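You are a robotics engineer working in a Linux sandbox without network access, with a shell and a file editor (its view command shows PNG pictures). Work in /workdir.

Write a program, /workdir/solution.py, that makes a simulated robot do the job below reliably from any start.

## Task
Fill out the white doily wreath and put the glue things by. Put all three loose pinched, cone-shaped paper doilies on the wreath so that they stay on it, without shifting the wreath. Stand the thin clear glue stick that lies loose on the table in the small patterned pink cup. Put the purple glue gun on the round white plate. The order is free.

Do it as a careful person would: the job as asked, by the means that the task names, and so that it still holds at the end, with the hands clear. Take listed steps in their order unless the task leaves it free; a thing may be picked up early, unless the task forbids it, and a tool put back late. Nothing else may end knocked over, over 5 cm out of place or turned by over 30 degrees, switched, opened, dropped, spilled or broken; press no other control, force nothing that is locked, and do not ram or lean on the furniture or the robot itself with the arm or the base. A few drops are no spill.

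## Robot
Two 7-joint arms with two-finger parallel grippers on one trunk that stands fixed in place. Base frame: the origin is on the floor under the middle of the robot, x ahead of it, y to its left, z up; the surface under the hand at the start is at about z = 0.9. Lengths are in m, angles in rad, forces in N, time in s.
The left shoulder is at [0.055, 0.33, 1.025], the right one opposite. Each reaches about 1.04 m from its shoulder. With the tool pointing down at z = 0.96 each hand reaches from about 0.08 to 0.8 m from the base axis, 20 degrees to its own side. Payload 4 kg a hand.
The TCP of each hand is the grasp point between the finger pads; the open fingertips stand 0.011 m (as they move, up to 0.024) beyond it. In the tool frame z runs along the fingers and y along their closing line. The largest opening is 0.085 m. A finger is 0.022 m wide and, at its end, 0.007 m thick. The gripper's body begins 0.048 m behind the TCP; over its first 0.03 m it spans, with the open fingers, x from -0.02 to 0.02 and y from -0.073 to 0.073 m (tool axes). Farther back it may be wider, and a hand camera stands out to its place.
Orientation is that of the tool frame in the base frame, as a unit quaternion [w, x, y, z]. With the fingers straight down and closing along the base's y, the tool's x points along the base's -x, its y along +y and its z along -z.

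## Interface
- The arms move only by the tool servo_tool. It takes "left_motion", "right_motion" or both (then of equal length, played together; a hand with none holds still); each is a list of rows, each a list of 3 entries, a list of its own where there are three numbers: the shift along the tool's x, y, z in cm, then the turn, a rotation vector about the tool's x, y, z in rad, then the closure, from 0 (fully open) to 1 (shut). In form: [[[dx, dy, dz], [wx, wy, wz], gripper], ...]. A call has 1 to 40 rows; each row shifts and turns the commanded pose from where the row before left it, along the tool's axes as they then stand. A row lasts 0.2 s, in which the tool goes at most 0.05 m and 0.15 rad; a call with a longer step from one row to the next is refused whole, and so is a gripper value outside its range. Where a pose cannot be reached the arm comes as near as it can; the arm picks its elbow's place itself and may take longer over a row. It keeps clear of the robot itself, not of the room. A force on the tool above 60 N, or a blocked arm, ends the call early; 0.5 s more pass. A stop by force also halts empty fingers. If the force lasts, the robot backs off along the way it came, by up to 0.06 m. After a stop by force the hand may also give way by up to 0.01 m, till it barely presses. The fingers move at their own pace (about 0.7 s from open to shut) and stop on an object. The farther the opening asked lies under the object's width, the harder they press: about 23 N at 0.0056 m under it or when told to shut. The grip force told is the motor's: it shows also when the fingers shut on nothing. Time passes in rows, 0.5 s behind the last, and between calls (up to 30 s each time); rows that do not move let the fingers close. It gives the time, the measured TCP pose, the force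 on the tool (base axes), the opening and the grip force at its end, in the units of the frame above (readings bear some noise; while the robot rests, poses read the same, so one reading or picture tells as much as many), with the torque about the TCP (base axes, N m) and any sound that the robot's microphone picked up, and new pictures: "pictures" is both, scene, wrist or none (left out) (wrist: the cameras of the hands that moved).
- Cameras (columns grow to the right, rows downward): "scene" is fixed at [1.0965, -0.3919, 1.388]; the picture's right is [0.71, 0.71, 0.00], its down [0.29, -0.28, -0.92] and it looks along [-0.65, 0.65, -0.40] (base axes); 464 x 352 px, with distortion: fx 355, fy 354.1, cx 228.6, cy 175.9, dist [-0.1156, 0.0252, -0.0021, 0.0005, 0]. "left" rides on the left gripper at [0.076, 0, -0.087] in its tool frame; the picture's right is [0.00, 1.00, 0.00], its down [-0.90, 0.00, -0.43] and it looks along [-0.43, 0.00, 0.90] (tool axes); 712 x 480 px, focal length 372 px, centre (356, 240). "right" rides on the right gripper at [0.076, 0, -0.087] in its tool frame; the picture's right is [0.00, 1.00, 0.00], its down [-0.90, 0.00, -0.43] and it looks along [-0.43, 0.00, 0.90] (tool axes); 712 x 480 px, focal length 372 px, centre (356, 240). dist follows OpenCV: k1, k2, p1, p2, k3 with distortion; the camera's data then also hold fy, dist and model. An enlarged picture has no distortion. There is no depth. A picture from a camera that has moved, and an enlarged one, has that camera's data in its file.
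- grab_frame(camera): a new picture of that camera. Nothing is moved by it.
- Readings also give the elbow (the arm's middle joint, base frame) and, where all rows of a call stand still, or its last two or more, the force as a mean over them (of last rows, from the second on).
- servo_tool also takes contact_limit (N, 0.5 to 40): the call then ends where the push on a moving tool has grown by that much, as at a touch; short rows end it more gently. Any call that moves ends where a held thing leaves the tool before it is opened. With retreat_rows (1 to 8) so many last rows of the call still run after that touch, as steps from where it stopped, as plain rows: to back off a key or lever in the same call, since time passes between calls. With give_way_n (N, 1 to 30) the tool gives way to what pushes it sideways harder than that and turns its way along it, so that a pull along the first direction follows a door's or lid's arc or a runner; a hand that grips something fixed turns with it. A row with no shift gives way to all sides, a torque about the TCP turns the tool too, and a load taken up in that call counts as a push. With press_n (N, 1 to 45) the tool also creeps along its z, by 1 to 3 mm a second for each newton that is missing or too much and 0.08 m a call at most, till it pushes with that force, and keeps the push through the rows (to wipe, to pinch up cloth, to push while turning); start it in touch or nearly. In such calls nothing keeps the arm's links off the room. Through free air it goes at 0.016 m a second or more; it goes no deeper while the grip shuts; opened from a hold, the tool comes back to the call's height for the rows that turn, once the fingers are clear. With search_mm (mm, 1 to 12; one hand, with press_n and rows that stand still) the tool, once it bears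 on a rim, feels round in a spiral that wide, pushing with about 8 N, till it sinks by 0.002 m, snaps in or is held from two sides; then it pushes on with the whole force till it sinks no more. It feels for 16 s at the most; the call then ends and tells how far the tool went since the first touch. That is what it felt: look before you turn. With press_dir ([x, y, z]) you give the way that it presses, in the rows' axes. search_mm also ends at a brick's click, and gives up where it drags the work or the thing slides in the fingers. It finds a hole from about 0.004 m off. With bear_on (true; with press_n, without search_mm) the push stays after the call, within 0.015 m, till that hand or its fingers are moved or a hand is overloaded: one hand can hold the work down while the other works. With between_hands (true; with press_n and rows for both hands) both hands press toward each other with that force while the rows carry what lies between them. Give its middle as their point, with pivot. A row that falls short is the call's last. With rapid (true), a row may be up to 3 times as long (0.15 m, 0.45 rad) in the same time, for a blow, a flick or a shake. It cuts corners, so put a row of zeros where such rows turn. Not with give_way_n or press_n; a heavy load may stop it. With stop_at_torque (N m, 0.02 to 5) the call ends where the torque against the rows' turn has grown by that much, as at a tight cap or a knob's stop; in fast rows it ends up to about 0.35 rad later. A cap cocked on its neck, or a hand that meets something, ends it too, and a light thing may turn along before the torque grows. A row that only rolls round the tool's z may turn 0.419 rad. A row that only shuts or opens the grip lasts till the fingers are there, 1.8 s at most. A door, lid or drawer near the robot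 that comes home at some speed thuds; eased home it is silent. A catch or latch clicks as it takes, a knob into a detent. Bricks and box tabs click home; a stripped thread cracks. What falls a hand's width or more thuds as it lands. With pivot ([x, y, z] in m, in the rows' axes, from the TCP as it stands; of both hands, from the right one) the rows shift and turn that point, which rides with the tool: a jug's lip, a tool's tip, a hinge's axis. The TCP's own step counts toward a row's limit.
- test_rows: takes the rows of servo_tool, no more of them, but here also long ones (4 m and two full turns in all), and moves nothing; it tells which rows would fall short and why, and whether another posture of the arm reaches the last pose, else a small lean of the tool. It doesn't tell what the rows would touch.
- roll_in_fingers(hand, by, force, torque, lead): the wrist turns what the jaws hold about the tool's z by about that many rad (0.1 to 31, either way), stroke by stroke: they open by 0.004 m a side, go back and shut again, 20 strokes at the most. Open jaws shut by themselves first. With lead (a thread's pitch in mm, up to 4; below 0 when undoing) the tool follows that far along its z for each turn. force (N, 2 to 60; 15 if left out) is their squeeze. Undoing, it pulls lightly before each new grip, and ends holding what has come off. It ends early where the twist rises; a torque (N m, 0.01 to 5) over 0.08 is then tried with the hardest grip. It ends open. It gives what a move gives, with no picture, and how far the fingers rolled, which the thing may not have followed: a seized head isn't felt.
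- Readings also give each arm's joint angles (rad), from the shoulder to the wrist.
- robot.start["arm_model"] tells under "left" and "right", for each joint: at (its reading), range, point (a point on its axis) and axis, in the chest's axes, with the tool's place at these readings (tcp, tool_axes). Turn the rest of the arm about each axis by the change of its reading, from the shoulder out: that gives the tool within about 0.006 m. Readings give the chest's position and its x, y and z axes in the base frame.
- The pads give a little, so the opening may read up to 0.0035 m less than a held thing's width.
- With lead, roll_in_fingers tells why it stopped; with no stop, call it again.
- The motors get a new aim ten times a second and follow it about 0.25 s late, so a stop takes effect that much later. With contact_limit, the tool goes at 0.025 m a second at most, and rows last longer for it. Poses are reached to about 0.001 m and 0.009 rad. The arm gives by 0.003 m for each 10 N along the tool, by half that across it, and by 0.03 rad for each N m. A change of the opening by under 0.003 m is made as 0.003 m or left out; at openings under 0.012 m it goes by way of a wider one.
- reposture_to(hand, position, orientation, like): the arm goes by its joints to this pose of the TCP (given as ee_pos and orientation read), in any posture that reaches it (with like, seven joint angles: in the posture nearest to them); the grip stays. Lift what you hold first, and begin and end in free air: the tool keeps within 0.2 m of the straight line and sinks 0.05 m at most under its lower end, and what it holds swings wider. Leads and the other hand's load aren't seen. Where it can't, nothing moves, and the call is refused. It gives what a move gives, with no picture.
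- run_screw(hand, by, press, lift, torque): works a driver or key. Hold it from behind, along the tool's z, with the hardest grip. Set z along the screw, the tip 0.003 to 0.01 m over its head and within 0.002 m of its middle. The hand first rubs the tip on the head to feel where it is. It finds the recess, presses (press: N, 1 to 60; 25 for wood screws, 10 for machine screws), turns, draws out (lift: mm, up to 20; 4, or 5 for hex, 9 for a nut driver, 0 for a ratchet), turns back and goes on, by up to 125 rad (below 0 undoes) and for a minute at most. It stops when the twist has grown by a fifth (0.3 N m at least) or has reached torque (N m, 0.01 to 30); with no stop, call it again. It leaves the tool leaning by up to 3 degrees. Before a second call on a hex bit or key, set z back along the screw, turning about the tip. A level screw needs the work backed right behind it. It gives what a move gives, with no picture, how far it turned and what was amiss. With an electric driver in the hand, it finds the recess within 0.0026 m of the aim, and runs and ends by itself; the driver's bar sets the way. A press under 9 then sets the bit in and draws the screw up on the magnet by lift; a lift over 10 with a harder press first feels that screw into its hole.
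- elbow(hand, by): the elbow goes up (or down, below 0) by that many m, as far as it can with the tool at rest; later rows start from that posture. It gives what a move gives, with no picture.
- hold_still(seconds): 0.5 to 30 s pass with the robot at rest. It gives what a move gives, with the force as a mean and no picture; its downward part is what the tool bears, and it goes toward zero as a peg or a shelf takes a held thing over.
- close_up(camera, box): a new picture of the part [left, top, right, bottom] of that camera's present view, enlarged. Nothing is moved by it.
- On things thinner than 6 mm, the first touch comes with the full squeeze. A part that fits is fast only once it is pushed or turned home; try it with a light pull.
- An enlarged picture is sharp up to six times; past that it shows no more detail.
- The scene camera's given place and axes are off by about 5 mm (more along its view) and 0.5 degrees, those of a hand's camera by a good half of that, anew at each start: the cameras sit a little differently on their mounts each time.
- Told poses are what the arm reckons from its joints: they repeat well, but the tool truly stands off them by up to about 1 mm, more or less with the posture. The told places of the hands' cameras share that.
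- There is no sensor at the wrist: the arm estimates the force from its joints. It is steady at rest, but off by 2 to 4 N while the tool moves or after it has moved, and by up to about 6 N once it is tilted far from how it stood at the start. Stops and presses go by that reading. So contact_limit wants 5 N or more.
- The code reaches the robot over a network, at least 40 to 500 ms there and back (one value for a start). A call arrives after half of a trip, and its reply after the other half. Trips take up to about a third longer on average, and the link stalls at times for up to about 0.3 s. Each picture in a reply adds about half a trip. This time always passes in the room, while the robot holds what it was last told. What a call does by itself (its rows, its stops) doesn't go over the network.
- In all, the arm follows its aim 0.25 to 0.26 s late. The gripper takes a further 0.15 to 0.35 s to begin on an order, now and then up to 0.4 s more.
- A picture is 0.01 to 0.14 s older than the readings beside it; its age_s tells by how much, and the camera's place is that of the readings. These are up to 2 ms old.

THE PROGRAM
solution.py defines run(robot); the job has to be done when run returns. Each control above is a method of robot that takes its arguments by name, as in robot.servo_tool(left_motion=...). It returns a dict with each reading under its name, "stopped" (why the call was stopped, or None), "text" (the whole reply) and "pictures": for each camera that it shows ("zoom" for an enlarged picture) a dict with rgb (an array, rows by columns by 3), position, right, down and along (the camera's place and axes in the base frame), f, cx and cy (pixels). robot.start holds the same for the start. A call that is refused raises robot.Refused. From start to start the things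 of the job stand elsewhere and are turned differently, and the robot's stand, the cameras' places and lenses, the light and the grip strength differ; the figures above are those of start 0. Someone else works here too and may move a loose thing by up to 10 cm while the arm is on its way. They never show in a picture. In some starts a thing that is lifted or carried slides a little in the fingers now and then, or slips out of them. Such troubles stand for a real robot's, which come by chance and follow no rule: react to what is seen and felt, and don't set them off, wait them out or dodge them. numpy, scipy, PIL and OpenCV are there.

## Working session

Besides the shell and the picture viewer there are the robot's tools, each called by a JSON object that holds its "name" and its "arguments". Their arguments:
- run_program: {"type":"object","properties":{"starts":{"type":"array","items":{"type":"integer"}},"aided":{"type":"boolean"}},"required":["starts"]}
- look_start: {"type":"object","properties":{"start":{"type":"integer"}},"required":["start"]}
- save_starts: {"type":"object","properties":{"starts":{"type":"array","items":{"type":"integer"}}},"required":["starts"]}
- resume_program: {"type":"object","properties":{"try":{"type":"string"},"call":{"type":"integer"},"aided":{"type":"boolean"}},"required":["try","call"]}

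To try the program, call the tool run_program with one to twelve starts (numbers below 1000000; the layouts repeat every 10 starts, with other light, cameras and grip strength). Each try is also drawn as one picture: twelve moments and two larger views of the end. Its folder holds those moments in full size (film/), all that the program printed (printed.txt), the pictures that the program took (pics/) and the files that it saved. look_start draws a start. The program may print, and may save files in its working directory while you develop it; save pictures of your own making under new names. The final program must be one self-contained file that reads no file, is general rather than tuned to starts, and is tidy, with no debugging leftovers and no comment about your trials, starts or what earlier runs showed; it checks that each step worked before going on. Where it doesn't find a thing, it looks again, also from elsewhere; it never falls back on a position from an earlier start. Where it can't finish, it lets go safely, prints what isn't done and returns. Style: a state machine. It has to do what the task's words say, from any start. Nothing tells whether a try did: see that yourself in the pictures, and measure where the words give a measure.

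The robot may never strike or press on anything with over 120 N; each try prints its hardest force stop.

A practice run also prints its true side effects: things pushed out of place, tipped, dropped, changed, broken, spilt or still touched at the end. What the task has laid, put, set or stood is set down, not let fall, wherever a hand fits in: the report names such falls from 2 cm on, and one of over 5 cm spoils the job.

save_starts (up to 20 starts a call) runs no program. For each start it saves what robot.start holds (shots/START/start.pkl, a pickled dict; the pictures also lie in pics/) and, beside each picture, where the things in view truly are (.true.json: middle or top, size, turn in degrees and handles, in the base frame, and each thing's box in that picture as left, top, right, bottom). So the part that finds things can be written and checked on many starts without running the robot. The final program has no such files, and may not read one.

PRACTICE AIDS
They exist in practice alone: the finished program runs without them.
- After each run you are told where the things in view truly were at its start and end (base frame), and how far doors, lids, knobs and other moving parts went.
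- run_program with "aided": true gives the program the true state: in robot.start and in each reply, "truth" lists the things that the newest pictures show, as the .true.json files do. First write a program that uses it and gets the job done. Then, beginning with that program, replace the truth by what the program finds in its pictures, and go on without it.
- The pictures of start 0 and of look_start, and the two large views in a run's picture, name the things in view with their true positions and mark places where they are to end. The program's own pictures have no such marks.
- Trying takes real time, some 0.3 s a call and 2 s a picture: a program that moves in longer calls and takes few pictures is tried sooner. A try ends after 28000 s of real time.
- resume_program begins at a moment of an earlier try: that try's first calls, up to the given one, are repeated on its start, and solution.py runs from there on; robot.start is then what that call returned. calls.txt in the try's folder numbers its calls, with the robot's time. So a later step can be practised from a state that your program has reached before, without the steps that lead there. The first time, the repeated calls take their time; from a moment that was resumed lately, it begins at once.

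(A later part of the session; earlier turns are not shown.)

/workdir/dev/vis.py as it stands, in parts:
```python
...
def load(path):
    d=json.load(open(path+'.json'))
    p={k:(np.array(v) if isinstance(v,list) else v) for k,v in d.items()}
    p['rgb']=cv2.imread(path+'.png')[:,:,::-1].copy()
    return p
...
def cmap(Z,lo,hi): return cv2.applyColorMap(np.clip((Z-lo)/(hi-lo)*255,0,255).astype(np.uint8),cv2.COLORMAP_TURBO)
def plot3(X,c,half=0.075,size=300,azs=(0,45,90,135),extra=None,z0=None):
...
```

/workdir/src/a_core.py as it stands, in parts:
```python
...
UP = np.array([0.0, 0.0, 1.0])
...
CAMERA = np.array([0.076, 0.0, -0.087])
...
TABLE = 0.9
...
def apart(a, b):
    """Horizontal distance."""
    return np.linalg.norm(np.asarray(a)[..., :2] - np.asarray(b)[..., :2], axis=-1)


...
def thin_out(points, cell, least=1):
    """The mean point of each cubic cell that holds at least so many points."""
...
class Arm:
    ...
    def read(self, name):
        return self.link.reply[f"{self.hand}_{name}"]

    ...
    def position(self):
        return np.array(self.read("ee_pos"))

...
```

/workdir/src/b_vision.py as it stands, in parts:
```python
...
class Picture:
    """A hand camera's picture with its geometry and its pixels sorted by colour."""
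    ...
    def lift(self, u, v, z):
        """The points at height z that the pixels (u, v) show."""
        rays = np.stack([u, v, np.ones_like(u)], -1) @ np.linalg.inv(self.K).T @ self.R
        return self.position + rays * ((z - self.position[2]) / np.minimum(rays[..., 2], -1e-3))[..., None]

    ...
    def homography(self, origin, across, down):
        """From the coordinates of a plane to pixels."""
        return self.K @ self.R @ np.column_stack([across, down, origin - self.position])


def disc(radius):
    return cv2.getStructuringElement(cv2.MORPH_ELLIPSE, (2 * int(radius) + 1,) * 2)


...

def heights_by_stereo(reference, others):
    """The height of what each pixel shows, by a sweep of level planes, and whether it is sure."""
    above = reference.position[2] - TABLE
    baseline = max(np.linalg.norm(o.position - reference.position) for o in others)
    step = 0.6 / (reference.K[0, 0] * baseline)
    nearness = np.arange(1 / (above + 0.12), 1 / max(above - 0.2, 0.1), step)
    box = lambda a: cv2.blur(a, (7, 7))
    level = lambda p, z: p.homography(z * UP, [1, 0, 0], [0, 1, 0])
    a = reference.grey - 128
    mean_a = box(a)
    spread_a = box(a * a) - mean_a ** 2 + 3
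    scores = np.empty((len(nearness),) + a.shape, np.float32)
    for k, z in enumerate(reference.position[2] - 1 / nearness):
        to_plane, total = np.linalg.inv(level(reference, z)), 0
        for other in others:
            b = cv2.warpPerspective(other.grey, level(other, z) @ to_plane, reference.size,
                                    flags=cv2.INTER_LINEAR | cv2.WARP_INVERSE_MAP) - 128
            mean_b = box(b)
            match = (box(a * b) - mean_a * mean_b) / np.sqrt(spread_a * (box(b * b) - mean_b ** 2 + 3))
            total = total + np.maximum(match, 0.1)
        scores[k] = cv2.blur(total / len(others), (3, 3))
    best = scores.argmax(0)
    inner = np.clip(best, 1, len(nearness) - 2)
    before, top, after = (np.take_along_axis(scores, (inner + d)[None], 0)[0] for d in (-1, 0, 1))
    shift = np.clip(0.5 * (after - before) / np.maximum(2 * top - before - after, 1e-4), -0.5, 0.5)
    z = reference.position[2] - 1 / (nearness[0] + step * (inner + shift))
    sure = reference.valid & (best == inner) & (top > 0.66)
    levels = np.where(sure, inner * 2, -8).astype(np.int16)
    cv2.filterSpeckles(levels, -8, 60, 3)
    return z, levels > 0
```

View /workdir/tmp/m.png

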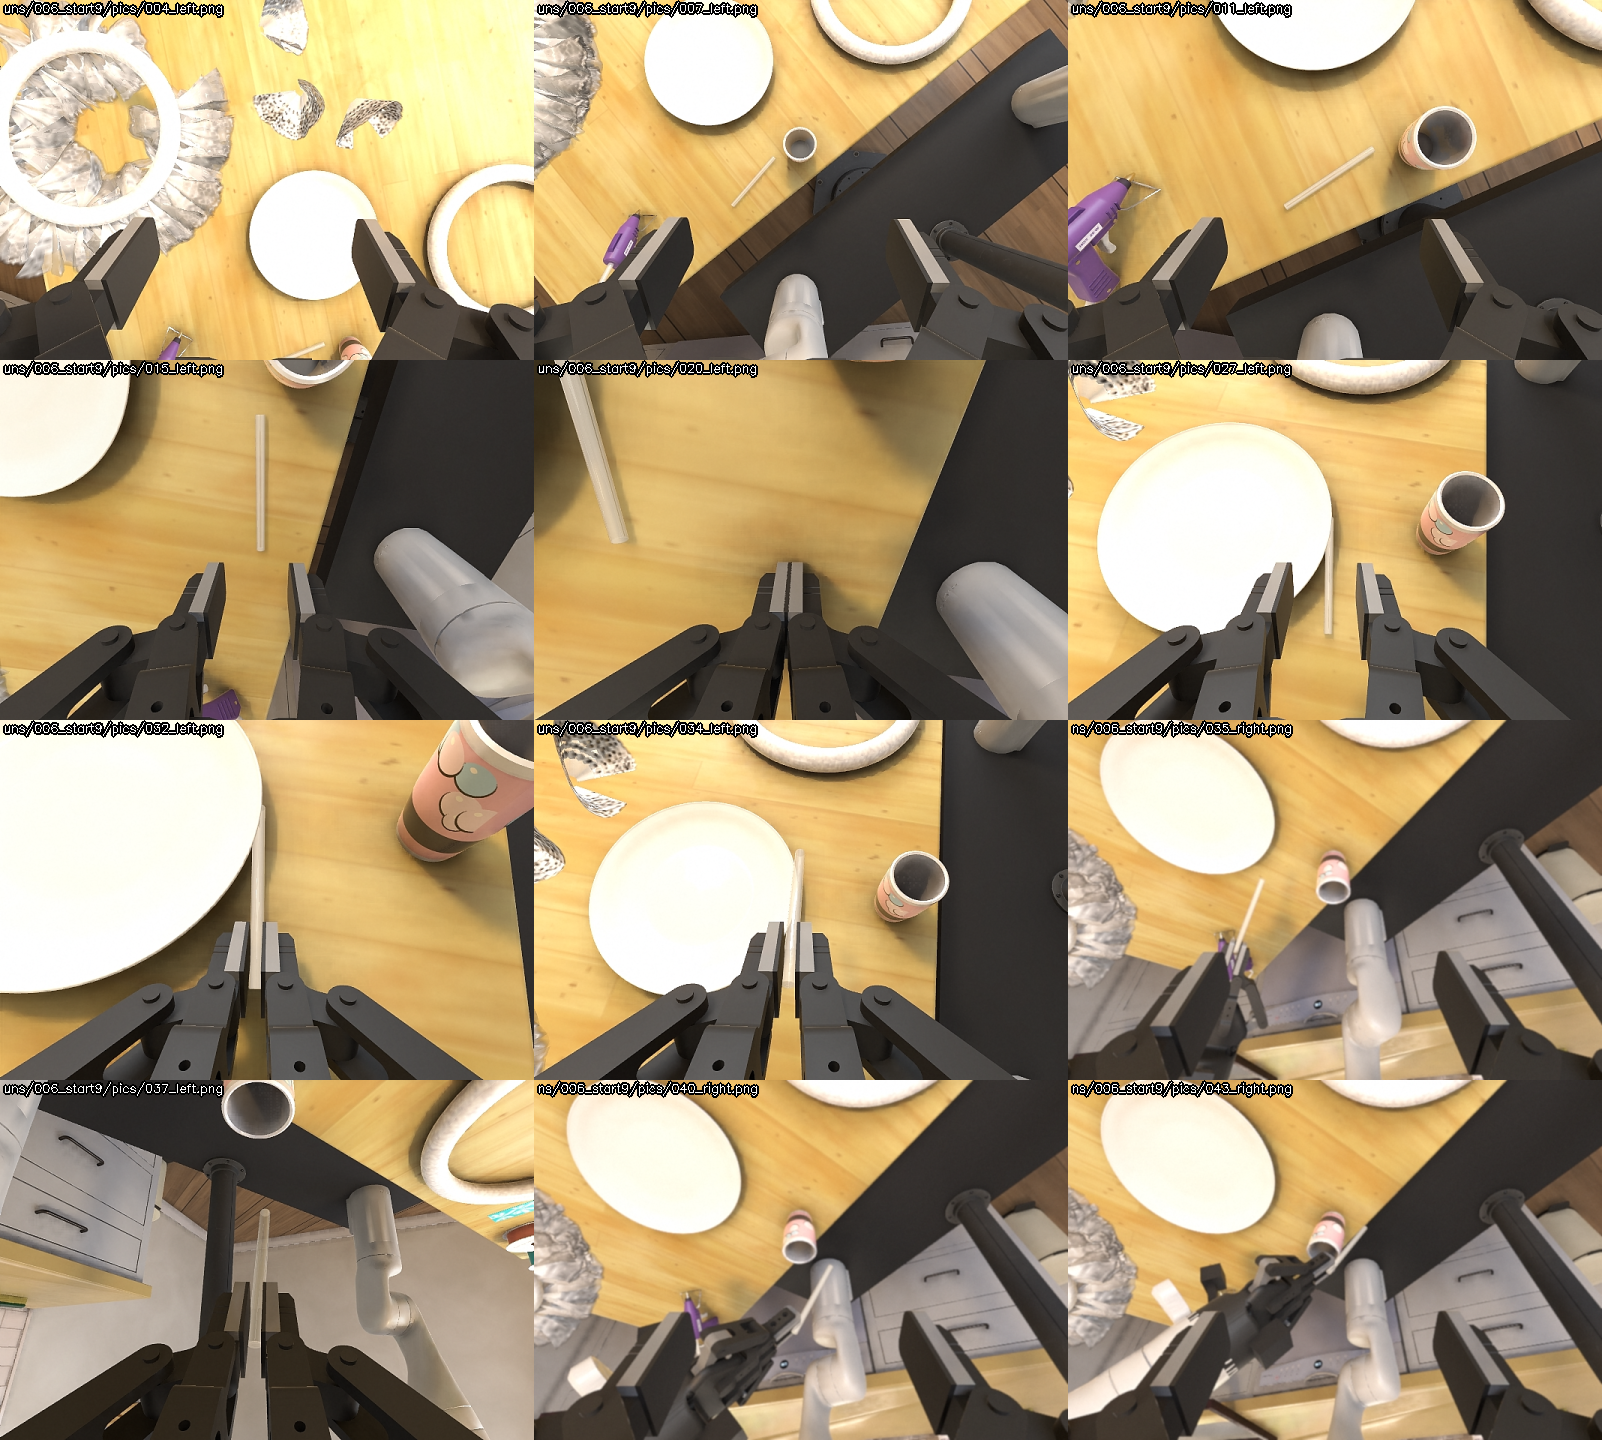

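```bash
cd /workdir; cat > dev/lab.py <<'EOF'
"""offline helpers: exec the sources into one namespace"""
import glob, json, sys, time, os
import numpy as np, cv2
np.set_printoptions(precision=4, suppress=True, linewidth=170)
sys.path.insert(0,'/workdir/dev')
for _f in sorted(glob.glob('/workdir/src/*.py')):
    exec(compile(open(_f).read(), _f, 'exec'))
from vis import cmap, plot3
def raw(path):
    d=json.load(open(path+'.json')); d['rgb']=cv2.imread(path+'.png')[:,:,::-1].copy(); return d
def pose_of(d):
    right,down,along=(np.array(d[k]) for k in ('right','down','along'))
    x=-0.903*down-0.43*along; z=-0.43*down+0.903*along
    u,_,v=np.linalg.svd(np.column_stack([x,right,z])); R=u@v
    return np.array(d['position'])-R@CAMERA,R
def pic(path,opening=0.085,**k):
    d=raw(path); p,R=pose_of(d); return Picture(d,p,R,opening,**k)
def pics(run,nums,opening=0.085,cam='left'):
    return [pic(f'/workdir/runs/{run}/pics/{n:03d}_{cam}',opening) for n in nums]
def bgr(p): return p.rgb[:,:,::-1].copy()
def grey(a): return cv2.cvtColor(np.clip(np.asarray(a,np.float32)*255,0,255).astype(np.uint8),cv2.COLOR_GRAY2BGR)
def sheet(ims,cols,scale=1.0,out='/workdir/tmp/m.png'):
    ims=[cv2.resize(i,None,fx=scale,fy=scale,interpolation=cv2.INTER_AREA if scale<1 else cv2.INTER_NEAREST) if scale!=1 else i for i in ims]
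    h=max(i.shape[0] for i in ims); w=max(i.shape[1] for i in ims); rows=(len(ims)+cols-1)//cols
    M=np.zeros((rows*h,cols*w,3),np.uint8)
    for k,i in enumerate(ims): M[k//cols*h:k//cols*h+i.shape[0],k%cols*w:k%cols*w+i.shape[1]]=i
    cv2.imwrite(out,M)
def classes(p):
    im=np.zeros(p.rgb.shape,np.uint8); im[p.wood]=(40,110,160); im[p.pale]=(220,220,220); im[p.pink]=(120,120,255); im[p.purple]=(200,0,160); return im
EOF
cat > tmp/t1.py <<'EOF'
exec(open('/workdir/dev/lab.py').read())
ims=[]
for run,sets in (('006_start9',[(4,5,6),(7,9,10)]),('006_start1',[(4,5,6),(7,9,10)]),('006_start3',[(4,5,6)])):
    for s in sets:
        t=time.time(); P=pics(run,s); t1=time.time()
        z,sure=heights_by_stereo(P[0],P[1:]); print(t1-t,time.time()-t1)
        h=cmap(z,0.88,1.02); h[~sure]=0
        ims+= [bgr(P[0]),classes(P[0]),h]
sheet(ims,3,0.72)
EOF
python3 tmp/t1.py
```

```text
0.10948324203491211 0.46447157859802246
0.0666501522064209 0.3938322067260742
0.0662541389465332 0.35508036613464355
0.06469988822937012 0.3501007556915283
0.06796431541442871 0.36171865463256836
```

View /workdir/tmp/m.png

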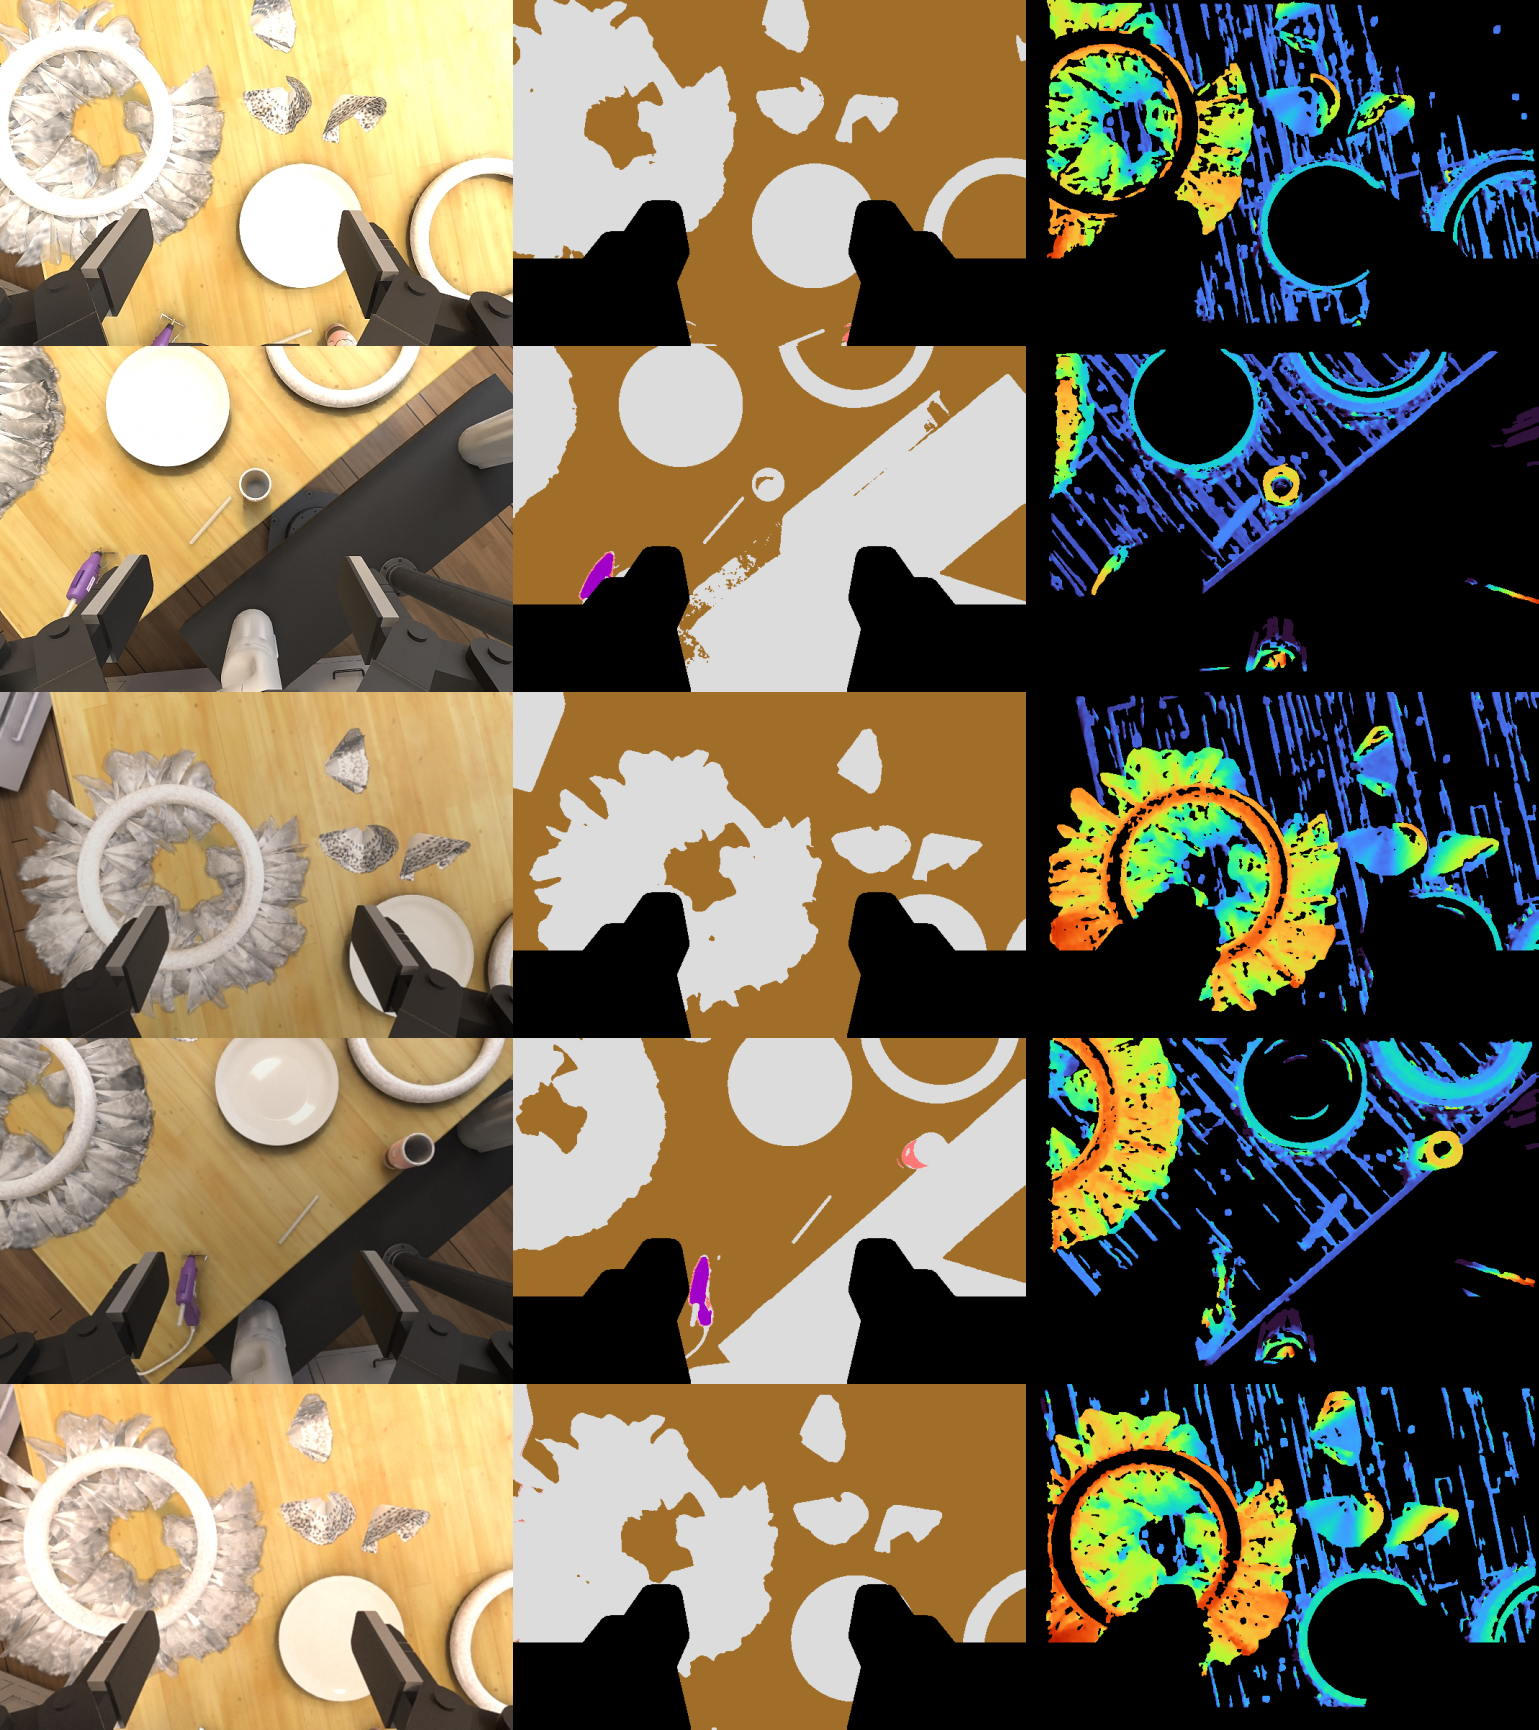

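```bash
cd /workdir; cat > tmp/t1.py <<'EOF'
exec(open('/workdir/dev/lab.py').read())
ims=[]
for run,sets in (('006_start9',[(11,12,14),(51,53,54)]),('006_start1',[(47,48,49),(51,52,53),(63,64,66)]),('006_start3',[(48,49,50)])):
    for s in sets:
        t=time.time(); P=pics(run,s); t1=time.time()
        z,sure=heights_by_stereo(P[0],P[1:]); print(t1-t,time.time()-t1,[p.position for p in P])
        h=cmap(z,0.88,1.02); h[~sure]=0
        ims+= [bgr(P[0])[:400],grey(P[0].paleness)[:400],h[:400]]
sheet(ims,3,0.72)
EOF
python3 tmp/t1.py
```

```text
bash:  2018 Killed                     python3 tmp/t1.py
```

View /workdir/tmp/m.png

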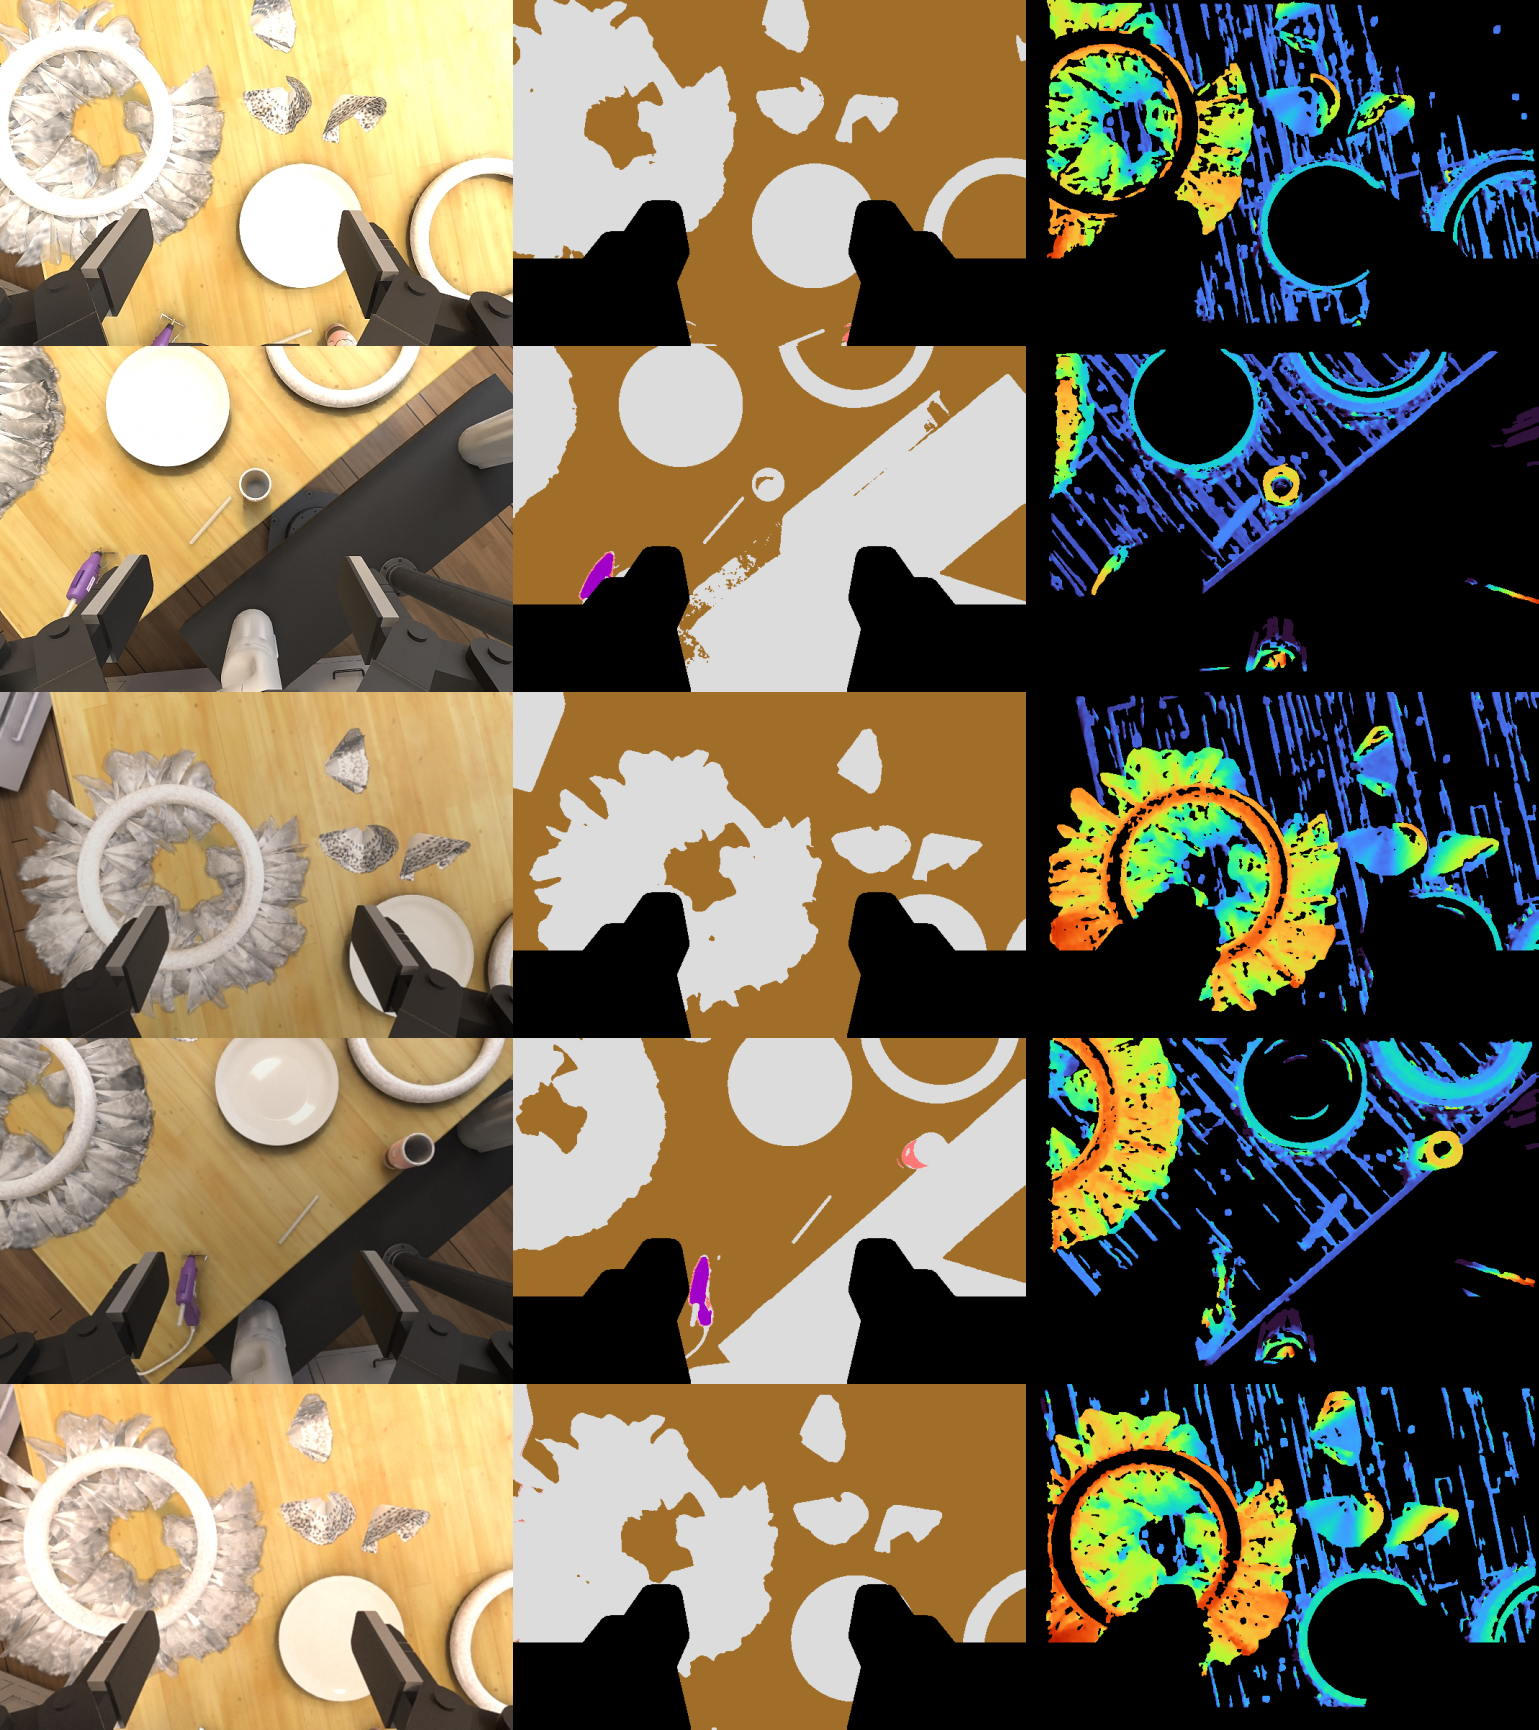

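```bash
cd /workdir; python3 - <<'EOF'
import re
s=open('src/b_vision.py').read()
i=s.index('def heights_by_stereo')
s=s[:i]+'''def heights_by_stereo(reference, others):
    """The height of what each pixel shows, by a sweep of level planes, and whether it is sure."""
    above = reference.position[2] - TABLE
    baseline = max(np.linalg.norm(o.position - reference.position) for o in others)
    step = 0.7 / (reference.K[0, 0] * baseline)
    nearness = np.arange(1 / (above + 0.1), 1 / max(above - 0.19, 0.11), step)
    box = lambda a: cv2.blur(a, (7, 7))
    level = lambda p, z: p.homography(z * UP, [1, 0, 0], [0, 1, 0])
    a = reference.grey - 128
    mean_a = box(a)
    spread_a = box(a * a) - mean_a ** 2 + 3
    best, before, top, after, last = np.zeros((5,) + a.shape, np.float32)
    for k, z in enumerate(reference.position[2] - 1 / nearness):
        to_plane, total = np.linalg.inv(level(reference, z)), 0
        for other in others:
            b = cv2.warpPerspective(other.grey, level(other, z) @ to_plane, reference.size,
                                    flags=cv2.INTER_LINEAR | cv2.WARP_INVERSE_MAP) - 128
            mean_b = box(b)
            match = (box(a * b) - mean_a * mean_b) / np.sqrt(spread_a * (box(b * b) - mean_b ** 2 + 3))
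            total = total + np.maximum(match, 0.1)
        score = cv2.blur(total / len(others), (3, 3))
        np.copyto(after, score, where=best == k - 1)
        better = score > top
        for layer, value in ((best, k), (before, last), (top, score)):
            np.copyto(layer, value, where=better)
        last = score
    shift = np.clip(0.5 * (after - before) / np.maximum(2 * top - before - after, 1e-4), -0.5, 0.5)
    z = reference.position[2] - 1 / (nearness[0] + step * (best + shift))
    sure = reference.valid & (best > 0) & (best < len(nearness) - 1) & (top > 0.66)
    levels = np.where(sure, 2 * best, -8).astype(np.int16)
    cv2.filterSpeckles(levels, -8, 60, 3)
    return z, levels > 0
'''
open('src/b_vision.py','w').write(s)
EOF
python3 - <<'EOF'
import json,glob
for s in (9,1,3):
    print(s)
    for f in sorted(glob.glob(f'/workdir/runs/006_start{s}/pics/*_left.json')):
        d=json.load(open(f)); n=int(f.split('/')[-1][:3])
        if n<16 or n>44: print(n,[round(x,3) for x in d['position']],end='; ')
    print()
EOF
```

```text
9
0 [0.198, 0.369, 1.311]; 4 [0.584, 0.219, 1.349]; 5 [0.576, 0.184, 1.35]; 6 [0.619, 0.211, 1.348]; 7 [0.251, 0.167, 1.349]; 9 [0.232, 0.14, 1.349]; 10 [0.28, 0.145, 1.349]; 11 [0.297, 0.224, 1.173]; 12 [0.282, 0.193, 1.173]; 14 [0.328, 0.21, 1.173]; 15 [0.304, 0.169, 1.107]; 45 [0.433, 0.238, 1.133]; 47 [0.288, 0.133, 1.205]; 49 [0.266, 0.108, 1.205]; 50 [0.315, 0.111, 1.204]; 51 [0.33, 0.429, 1.19]; 53 [0.343, 0.395, 1.19]; 54 [0.363, 0.44, 1.19]; 55 [0.39, 0.374, 1.139]; 58 [0.39, 0.376, 1.048]; 60 [0.542, 0.108, 1.087]; 61 [0.543, 0.109, 1.053]; 63 [0.543, 0.109, 1.053]; 64 [0.541, 0.109, 1.169]; 65 [0.482, 0.159, 1.21]; 67 [0.469, 0.127, 1.209]; 68 [0.516, 0.147, 1.209]; 
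1
0 [0.23, 0.218, 1.297]; 4 [0.584, 0.218, 1.35]; 5 [0.575, 0.184, 1.35]; 6 [0.619, 0.211, 1.349]; 7 [0.253, 0.166, 1.35]; 9 [0.23, 0.14, 1.349]; 10 [0.28, 0.144, 1.349]; 11 [0.196, 0.123, 1.172]; 12 [0.165, 0.104, 1.173]; 14 [0.214, 0.093, 1.172]; 15 [0.204, 0.07, 1.107]; 45 [0.167, -0.066, 1.204]; 47 [0.133, -0.074, 1.204]; 48 [0.176, -0.098, 1.204]; 49 [0.232, 0.327, 1.19]; 51 [0.231, 0.292, 1.19]; 52 [0.265, 0.326, 1.19]; 53 [0.29, 0.276, 1.138]; 56 [0.29, 0.275, 1.048]; 58 [0.446, -0.043, 1.089]; 59 [0.446, -0.043, 1.056]; 61 [0.446, -0.044, 1.056]; 62 [0.446, -0.042, 1.169]; 63 [0.386, 0.006, 1.21]; 64 [0.362, -0.016, 1.21]; 66 [0.412, -0.017, 1.209]; 
3
0 [0.24, 0.335, 1.31]; 4 [0.585, 0.219, 1.348]; 5 [0.576, 0.185, 1.35]; 6 [0.619, 0.213, 1.349]; 7 [0.253, 0.167, 1.351]; 9 [0.231, 0.142, 1.35]; 10 [0.281, 0.144, 1.349]; 11 [0.246, 0.174, 1.172]; 12 [0.224, 0.148, 1.173]; 14 [0.273, 0.151, 1.172]; 15 [0.253, 0.12, 1.107]; 46 [0.25, 0.082, 1.205]; 48 [0.221, 0.061, 1.204]; 49 [0.272, 0.054, 1.204]; 50 [0.28, 0.379, 1.191]; 52 [0.29, 0.343, 1.188]; 53 [0.316, 0.386, 1.19]; 54 [0.34, 0.325, 1.14]; 57 [0.341, 0.325, 1.047]; 59 [0.494, 0.06, 1.091]; 60 [0.492, 0.057, 1.053]; 62 [0.492, 0.057, 1.053]; 63 [0.493, 0.058, 1.169]; 64 [0.433, 0.109, 1.209]; 65 [0.414, 0.078, 1.21]; 67 [0.464, 0.091, 1.21]; 
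```

```bash
cd /workdir; cat > tmp/t1.py <<'EOF'
exec(open('/workdir/dev/lab.py').read())
ims=[]
for run,sets in (('006_start9',[(11,12,14),(51,53,54)]),('006_start1',[(45,47,48),(49,51,52),(63,64,66)]),('006_start3',[(46,48,49)])):
    for s in sets:
        t=time.time(); P=pics(run,s); t1=time.time()
        z,sure=heights_by_stereo(P[0],P[1:]); print(t1-t,time.time()-t1)
        h=cmap(z,0.88,1.02); h[~sure]=0
        ims+= [bgr(P[0])[:400],grey(P[0].paleness)[:400],h[:400]]
sheet(ims,3,0.72)
EOF
python3 tmp/t1.py
```

```text
0.09868311882019043 0.865241289138794
0.07792353630065918 0.9068231582641602
0.06391787528991699 0.8431253433227539
0.0676882266998291 0.9183437824249268
0.06514549255371094 0.7933480739593506
0.06945037841796875 0.9289700984954834
```

View /workdir/tmp/m.png

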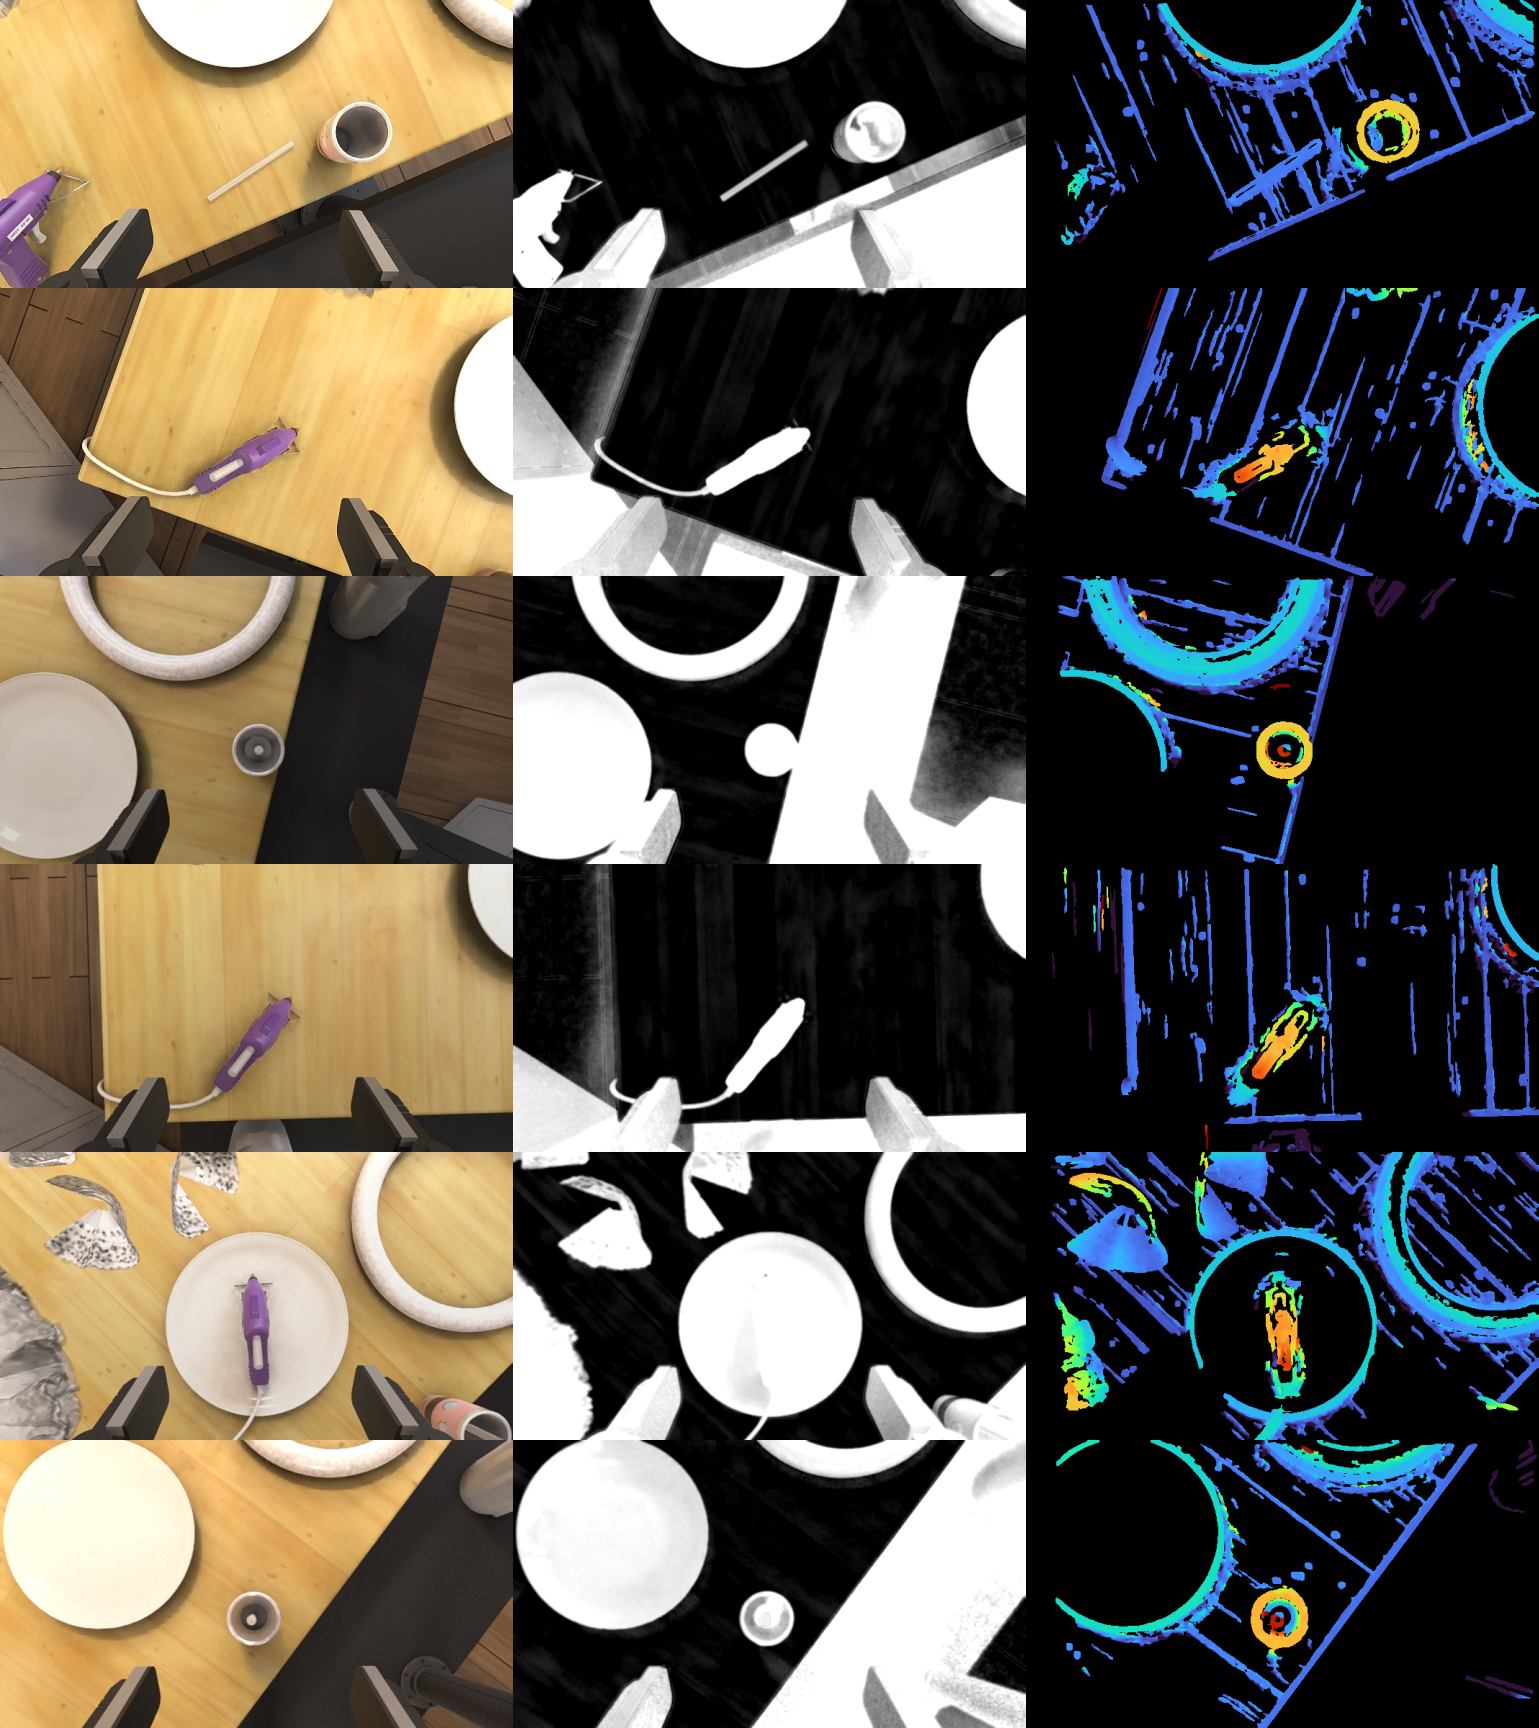

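```bash
cd /workdir; python3 - <<'EOF'
import json,glob
for r in ('004_start0','005_start0'):
    print(r)
    for f in sorted(glob.glob(f'/workdir/runs/{r}/pics/*_*.json')):
        d=json.load(open(f)); n=f.split('/')[-1][:-5]
        if 'position' in d: print(n,[round(x,3) for x in d['position']],[round(x,1) for x in d['along']],end='; ')
    print()
EOF
cat dev/e1.py | head -80
```

```text
004_start0
000_left [0.238, 0.335, 1.294] [0.4, -0.0, -0.9]; 000_right [0.3, -0.007, 1.308] [0.4, 0.0, -0.9]; 000_scene [1.097, -0.392, 1.388] [-0.6, 0.6, -0.4]; 005_left [0.596, 0.341, 1.351] [-0.0, 0.0, -1.0]; 006_left [0.637, 0.34, 1.349] [-0.0, -0.0, -1.0]; 007_left [0.597, 0.381, 1.349] [-0.0, -0.0, -1.0]; 009_left [0.556, 0.341, 1.349] [-0.0, -0.0, -1.0]; 010_left [0.596, 0.301, 1.35] [-0.0, -0.0, -1.0]; 011_left [0.611, 0.01, 1.209] [-0.0, 0.0, -1.0]; 013_left [0.643, 0.01, 1.21] [-0.0, -0.0, -1.0]; 014_left [0.612, 0.04, 1.208] [-0.0, -0.0, -1.0]; 015_left [0.582, 0.01, 1.21] [-0.0, 0.0, -1.0]; 016_left [0.612, -0.02, 1.21] [-0.0, 0.0, -1.0]; 018_left [0.684, 0.009, 1.21] [-0.0, -0.0, -1.0]; 019_left [0.611, 0.08, 1.209] [-0.0, 0.0, -1.0]; 020_left [0.542, 0.01, 1.21] [-0.0, 0.0, -1.0]; 022_left [0.613, -0.062, 1.208] [-0.0, 0.0, -1.0]; 067_left [0.596, 0.339, 1.349] [-0.0, 0.0, -1.0]; 
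005_start0
000_left [0.238, 0.335, 1.294] [0.4, -0.0, -0.9]; 000_right [0.3, -0.007, 1.308] [0.4, 0.0, -0.9]; 000_scene [1.097, -0.392, 1.388] [-0.6, 0.6, -0.4]; 005_left [0.635, 0.062, 1.135] [-0.3, -0.2, -0.9]; 006_left [0.642, 0.066, 1.068] [-0.3, -0.2, -0.9]; 008_zoom [1.097, -0.392, 1.388] [-0.6, 0.6, -0.4]; 009_left [0.642, 0.066, 1.067] [-0.3, -0.2, -0.9]; 010_zoom [1.097, -0.392, 1.388] [-0.6, 0.6, -0.4]; 011_left [0.643, 0.066, 1.195] [-0.3, -0.2, -0.9]; 013_zoom [1.097, -0.392, 1.388] [-0.6, 0.6, -0.4]; 014_left [0.516, 0.353, 1.197] [-0.3, -0.2, -0.9]; 015_left [0.516, 0.353, 1.156] [-0.3, -0.2, -0.9]; 017_zoom [1.097, -0.392, 1.388] [-0.6, 0.6, -0.4]; 018_left [0.516, 0.353, 1.157] [-0.3, -0.2, -0.9]; 019_zoom [1.097, -0.392, 1.388] [-0.6, 0.6, -0.4]; 020_left [0.51, 0.347, 1.266] [-0.3, -0.2, -0.9]; 022_zoom [1.097, -0.392, 1.388] [-0.6, 0.6, -0.4]; 023_left [0.526, -0.16, 1.107] [0.1, 0.5, -0.8]; 025_left [0.547, -0.149, 1.041] [0.1, 0.5, -0.8]; 026_zoom [1.097, -0.392, 1.388] [-0.6, 0.6, -0.4]; 027_left [0.546, -0.149, 1.042] [0.1, 0.5, -0.8]; 028_zoom [1.097, -0.392, 1.388] [-0.6, 0.6, -0.4]; 030_left [0.547, -0.148, 1.171] [0.1, 0.5, -0.8]; 031_zoom [1.097, -0.392, 1.388] [-0.6, 0.6, -0.4]; 032_left [0.517, 0.137, 1.172] [0.1, 0.5, -0.8]; 034_left [0.518, 0.136, 1.132] [0.1, 0.5, -0.8]; 035_zoom [1.097, -0.392, 1.388] [-0.6, 0.6, -0.4]; 036_left [0.518, 0.136, 1.132] [0.1, 0.5, -0.8]; 037_zoom [1.097, -0.392, 1.388] [-0.6, 0.6, -0.4]; 038_left [0.491, 0.123, 1.236] [0.1, 0.5, -0.8]; 040_zoom [1.097, -0.392, 1.388] [-0.6, 0.6, -0.4]; 041_left [0.71, 0.065, 1.142] [0.1, -0.0, -1.0]; 042_left [0.727, 0.035, 1.08] [0.1, -0.0, -1.0]; 044_zoom [1.097, -0.392, 1.388] [-0.6, 0.6, -0.4]; 045_left [0.727, 0.035, 1.08] [0.1, -0.0, -1.0]; 046_zoom [1.097, -0.392, 1.388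] [-0.6, 0.6, -0.4]; 047_left [0.726, 0.035, 1.21] [0.1, -0.0, -1.0]; 049_zoom [1.097, -0.392, 1.388] [-0.6, 0.6, -0.4]; 050_left [0.557, 0.454, 1.212] [0.1, -0.0, -1.0]; 052_left [0.558, 0.454, 1.17] [0.1, -0.0, -1.0]; 053_zoom [1.097, -0.392, 1.388] [-0.6, 0.6, -0.4]; 054_left [0.558, 0.453, 1.17] [0.1, -0.0, -1.0]; 055_zoom [1.097, -0.392, 1.388] [-0.6, 0.6, -0.4]; 057_left [0.537, 0.487, 1.269] [0.1, -0.0, -1.0]; 058_zoom [1.097, -0.392, 1.388] [-0.6, 0.6, -0.4]; 059_left [0.596, 0.342, 1.37] [-0.0, -0.0, -1.0]; 063_zoom [1.097, -0.392, 1.388] [-0.6, 0.6, -0.4]; 
def run(robot):
    b = Bot(robot)
    d=np.radians
    repost(b,'right',[0.3,-0.45,1.25],ori(np.pi,d(-15)))
    repost(b,'left',[0.45,0.2,1.2],ori(np.pi,d(-25)))
    W = np.array([0.593, 0.341, 0.95])
    jobs=[([0.588,0.03,0.972],frame([0.55,-0.83,0],[0.1,0.06,-1]),[0.583,0.055],180,0),
          ([0.542,-0.066,0.962],frame([-0.89,-0.45,0],[0.33,0.17,-0.93]),[0.545,-0.055],235,0),
          ([0.727,0.062,0.968],frame([-0.94,-0.33,0],[0.15+0.1,-0.42,-0.87]),[0.705,0.045],115,0)]
    for p,R,c,az,turn in jobs:
        p=np.array(p)
        b.go('left',[(p-R[:,2]*0.07+[0,0,0.05],R),(p-R[:,2]*0.07,R)],grip=0.55,pictures='wrist')
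        b.go('left',[(p,R)],step=0.015,pictures='wrist')
        zoom(b,p)
        b.setgrip('left',1.0,pictures='wrist')
        r=zoom(b,p); tell(r,'pinched doily')
        b.go('left',[(p+[0,0,0.13],R)],step=0.02,pictures='wrist')
        r=zoom(b,p+[0,0,0.11]); tell(r,'pinched doily')
        t=W[:2]+0.135*np.array([np.cos(d(az)),np.sin(d(az))])
        q=p+np.r_[t-c,0.09]
        b.go('left',[(q+[0,0,0.04],R)],step=0.025,pictures='wrist')
        b.go('left',[(q,R)],step=0.01,pictures='wrist')
        r=zoom(b,q); tell(r,'pinched doily')
        b.setgrip('left',0.6,pictures='wrist')
        r=zoom(b,q); tell(r,'pinched doily')
        b.go('left',[(q-R[:,2]*0.08,R),(q-R[:,2]*0.08+[0,0,0.03],R)],step=0.015,pictures='wrist')
        r=zoom(b,q); tell(r,'pinched doily'); tell(r,'doily wreath')
    b.view('left',W,0.42,np.pi,d(-25),grip=0)
    robot.hold_still(seconds=5)
    r=zoom(b,W,70); tell(r,'pinched doily')
```

```bash
cd /workdir; cat > tmp/t2.py <<'EOF'
exec(open('/workdir/dev/lab.py').read())
P={n:pics('004_start0',[n])[0] for n in (11,13,14,15,16,18,19,20,22)}
def cloud(ref,others):
    z,sure=heights_by_stereo(ref,others)
    v,u=np.nonzero(sure&cv2.erode((~ref.wood).astype(np.uint8),disc(1)).astype(bool))
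    return ref.lift(u,v,z[v,u])
t=time.time()
X=np.vstack([cloud(P[11],[P[13],P[14]]),cloud(P[18],[P[13]]),cloud(P[19],[P[14]]),cloud(P[20],[P[15]]),cloud(P[22],[P[16]])]); print(time.time()-t)
X1=cloud(P[11],[P[13],P[14]])
np.save('tmp/X.npy',X)
ims=[]
for c in ((0.583,0.048),(0.55,-0.055),(0.708,0.048)):
  for Y in (X1,X):
    Y=Y[(apart(Y,c)<0.065)&(Y[:,2]>0.895)]; Y=thin_out(Y,0.0012,1)
    ims.append(plot3(Y,np.array(c),half=0.065,size=290))
sheet(ims,1)
sheet([bgr(P[n]) for n in (11,18,19,20,22)],3,0.75,'tmp/m2.png')
EOF
python3 tmp/t2.py
```

```text
2.9318439960479736
```

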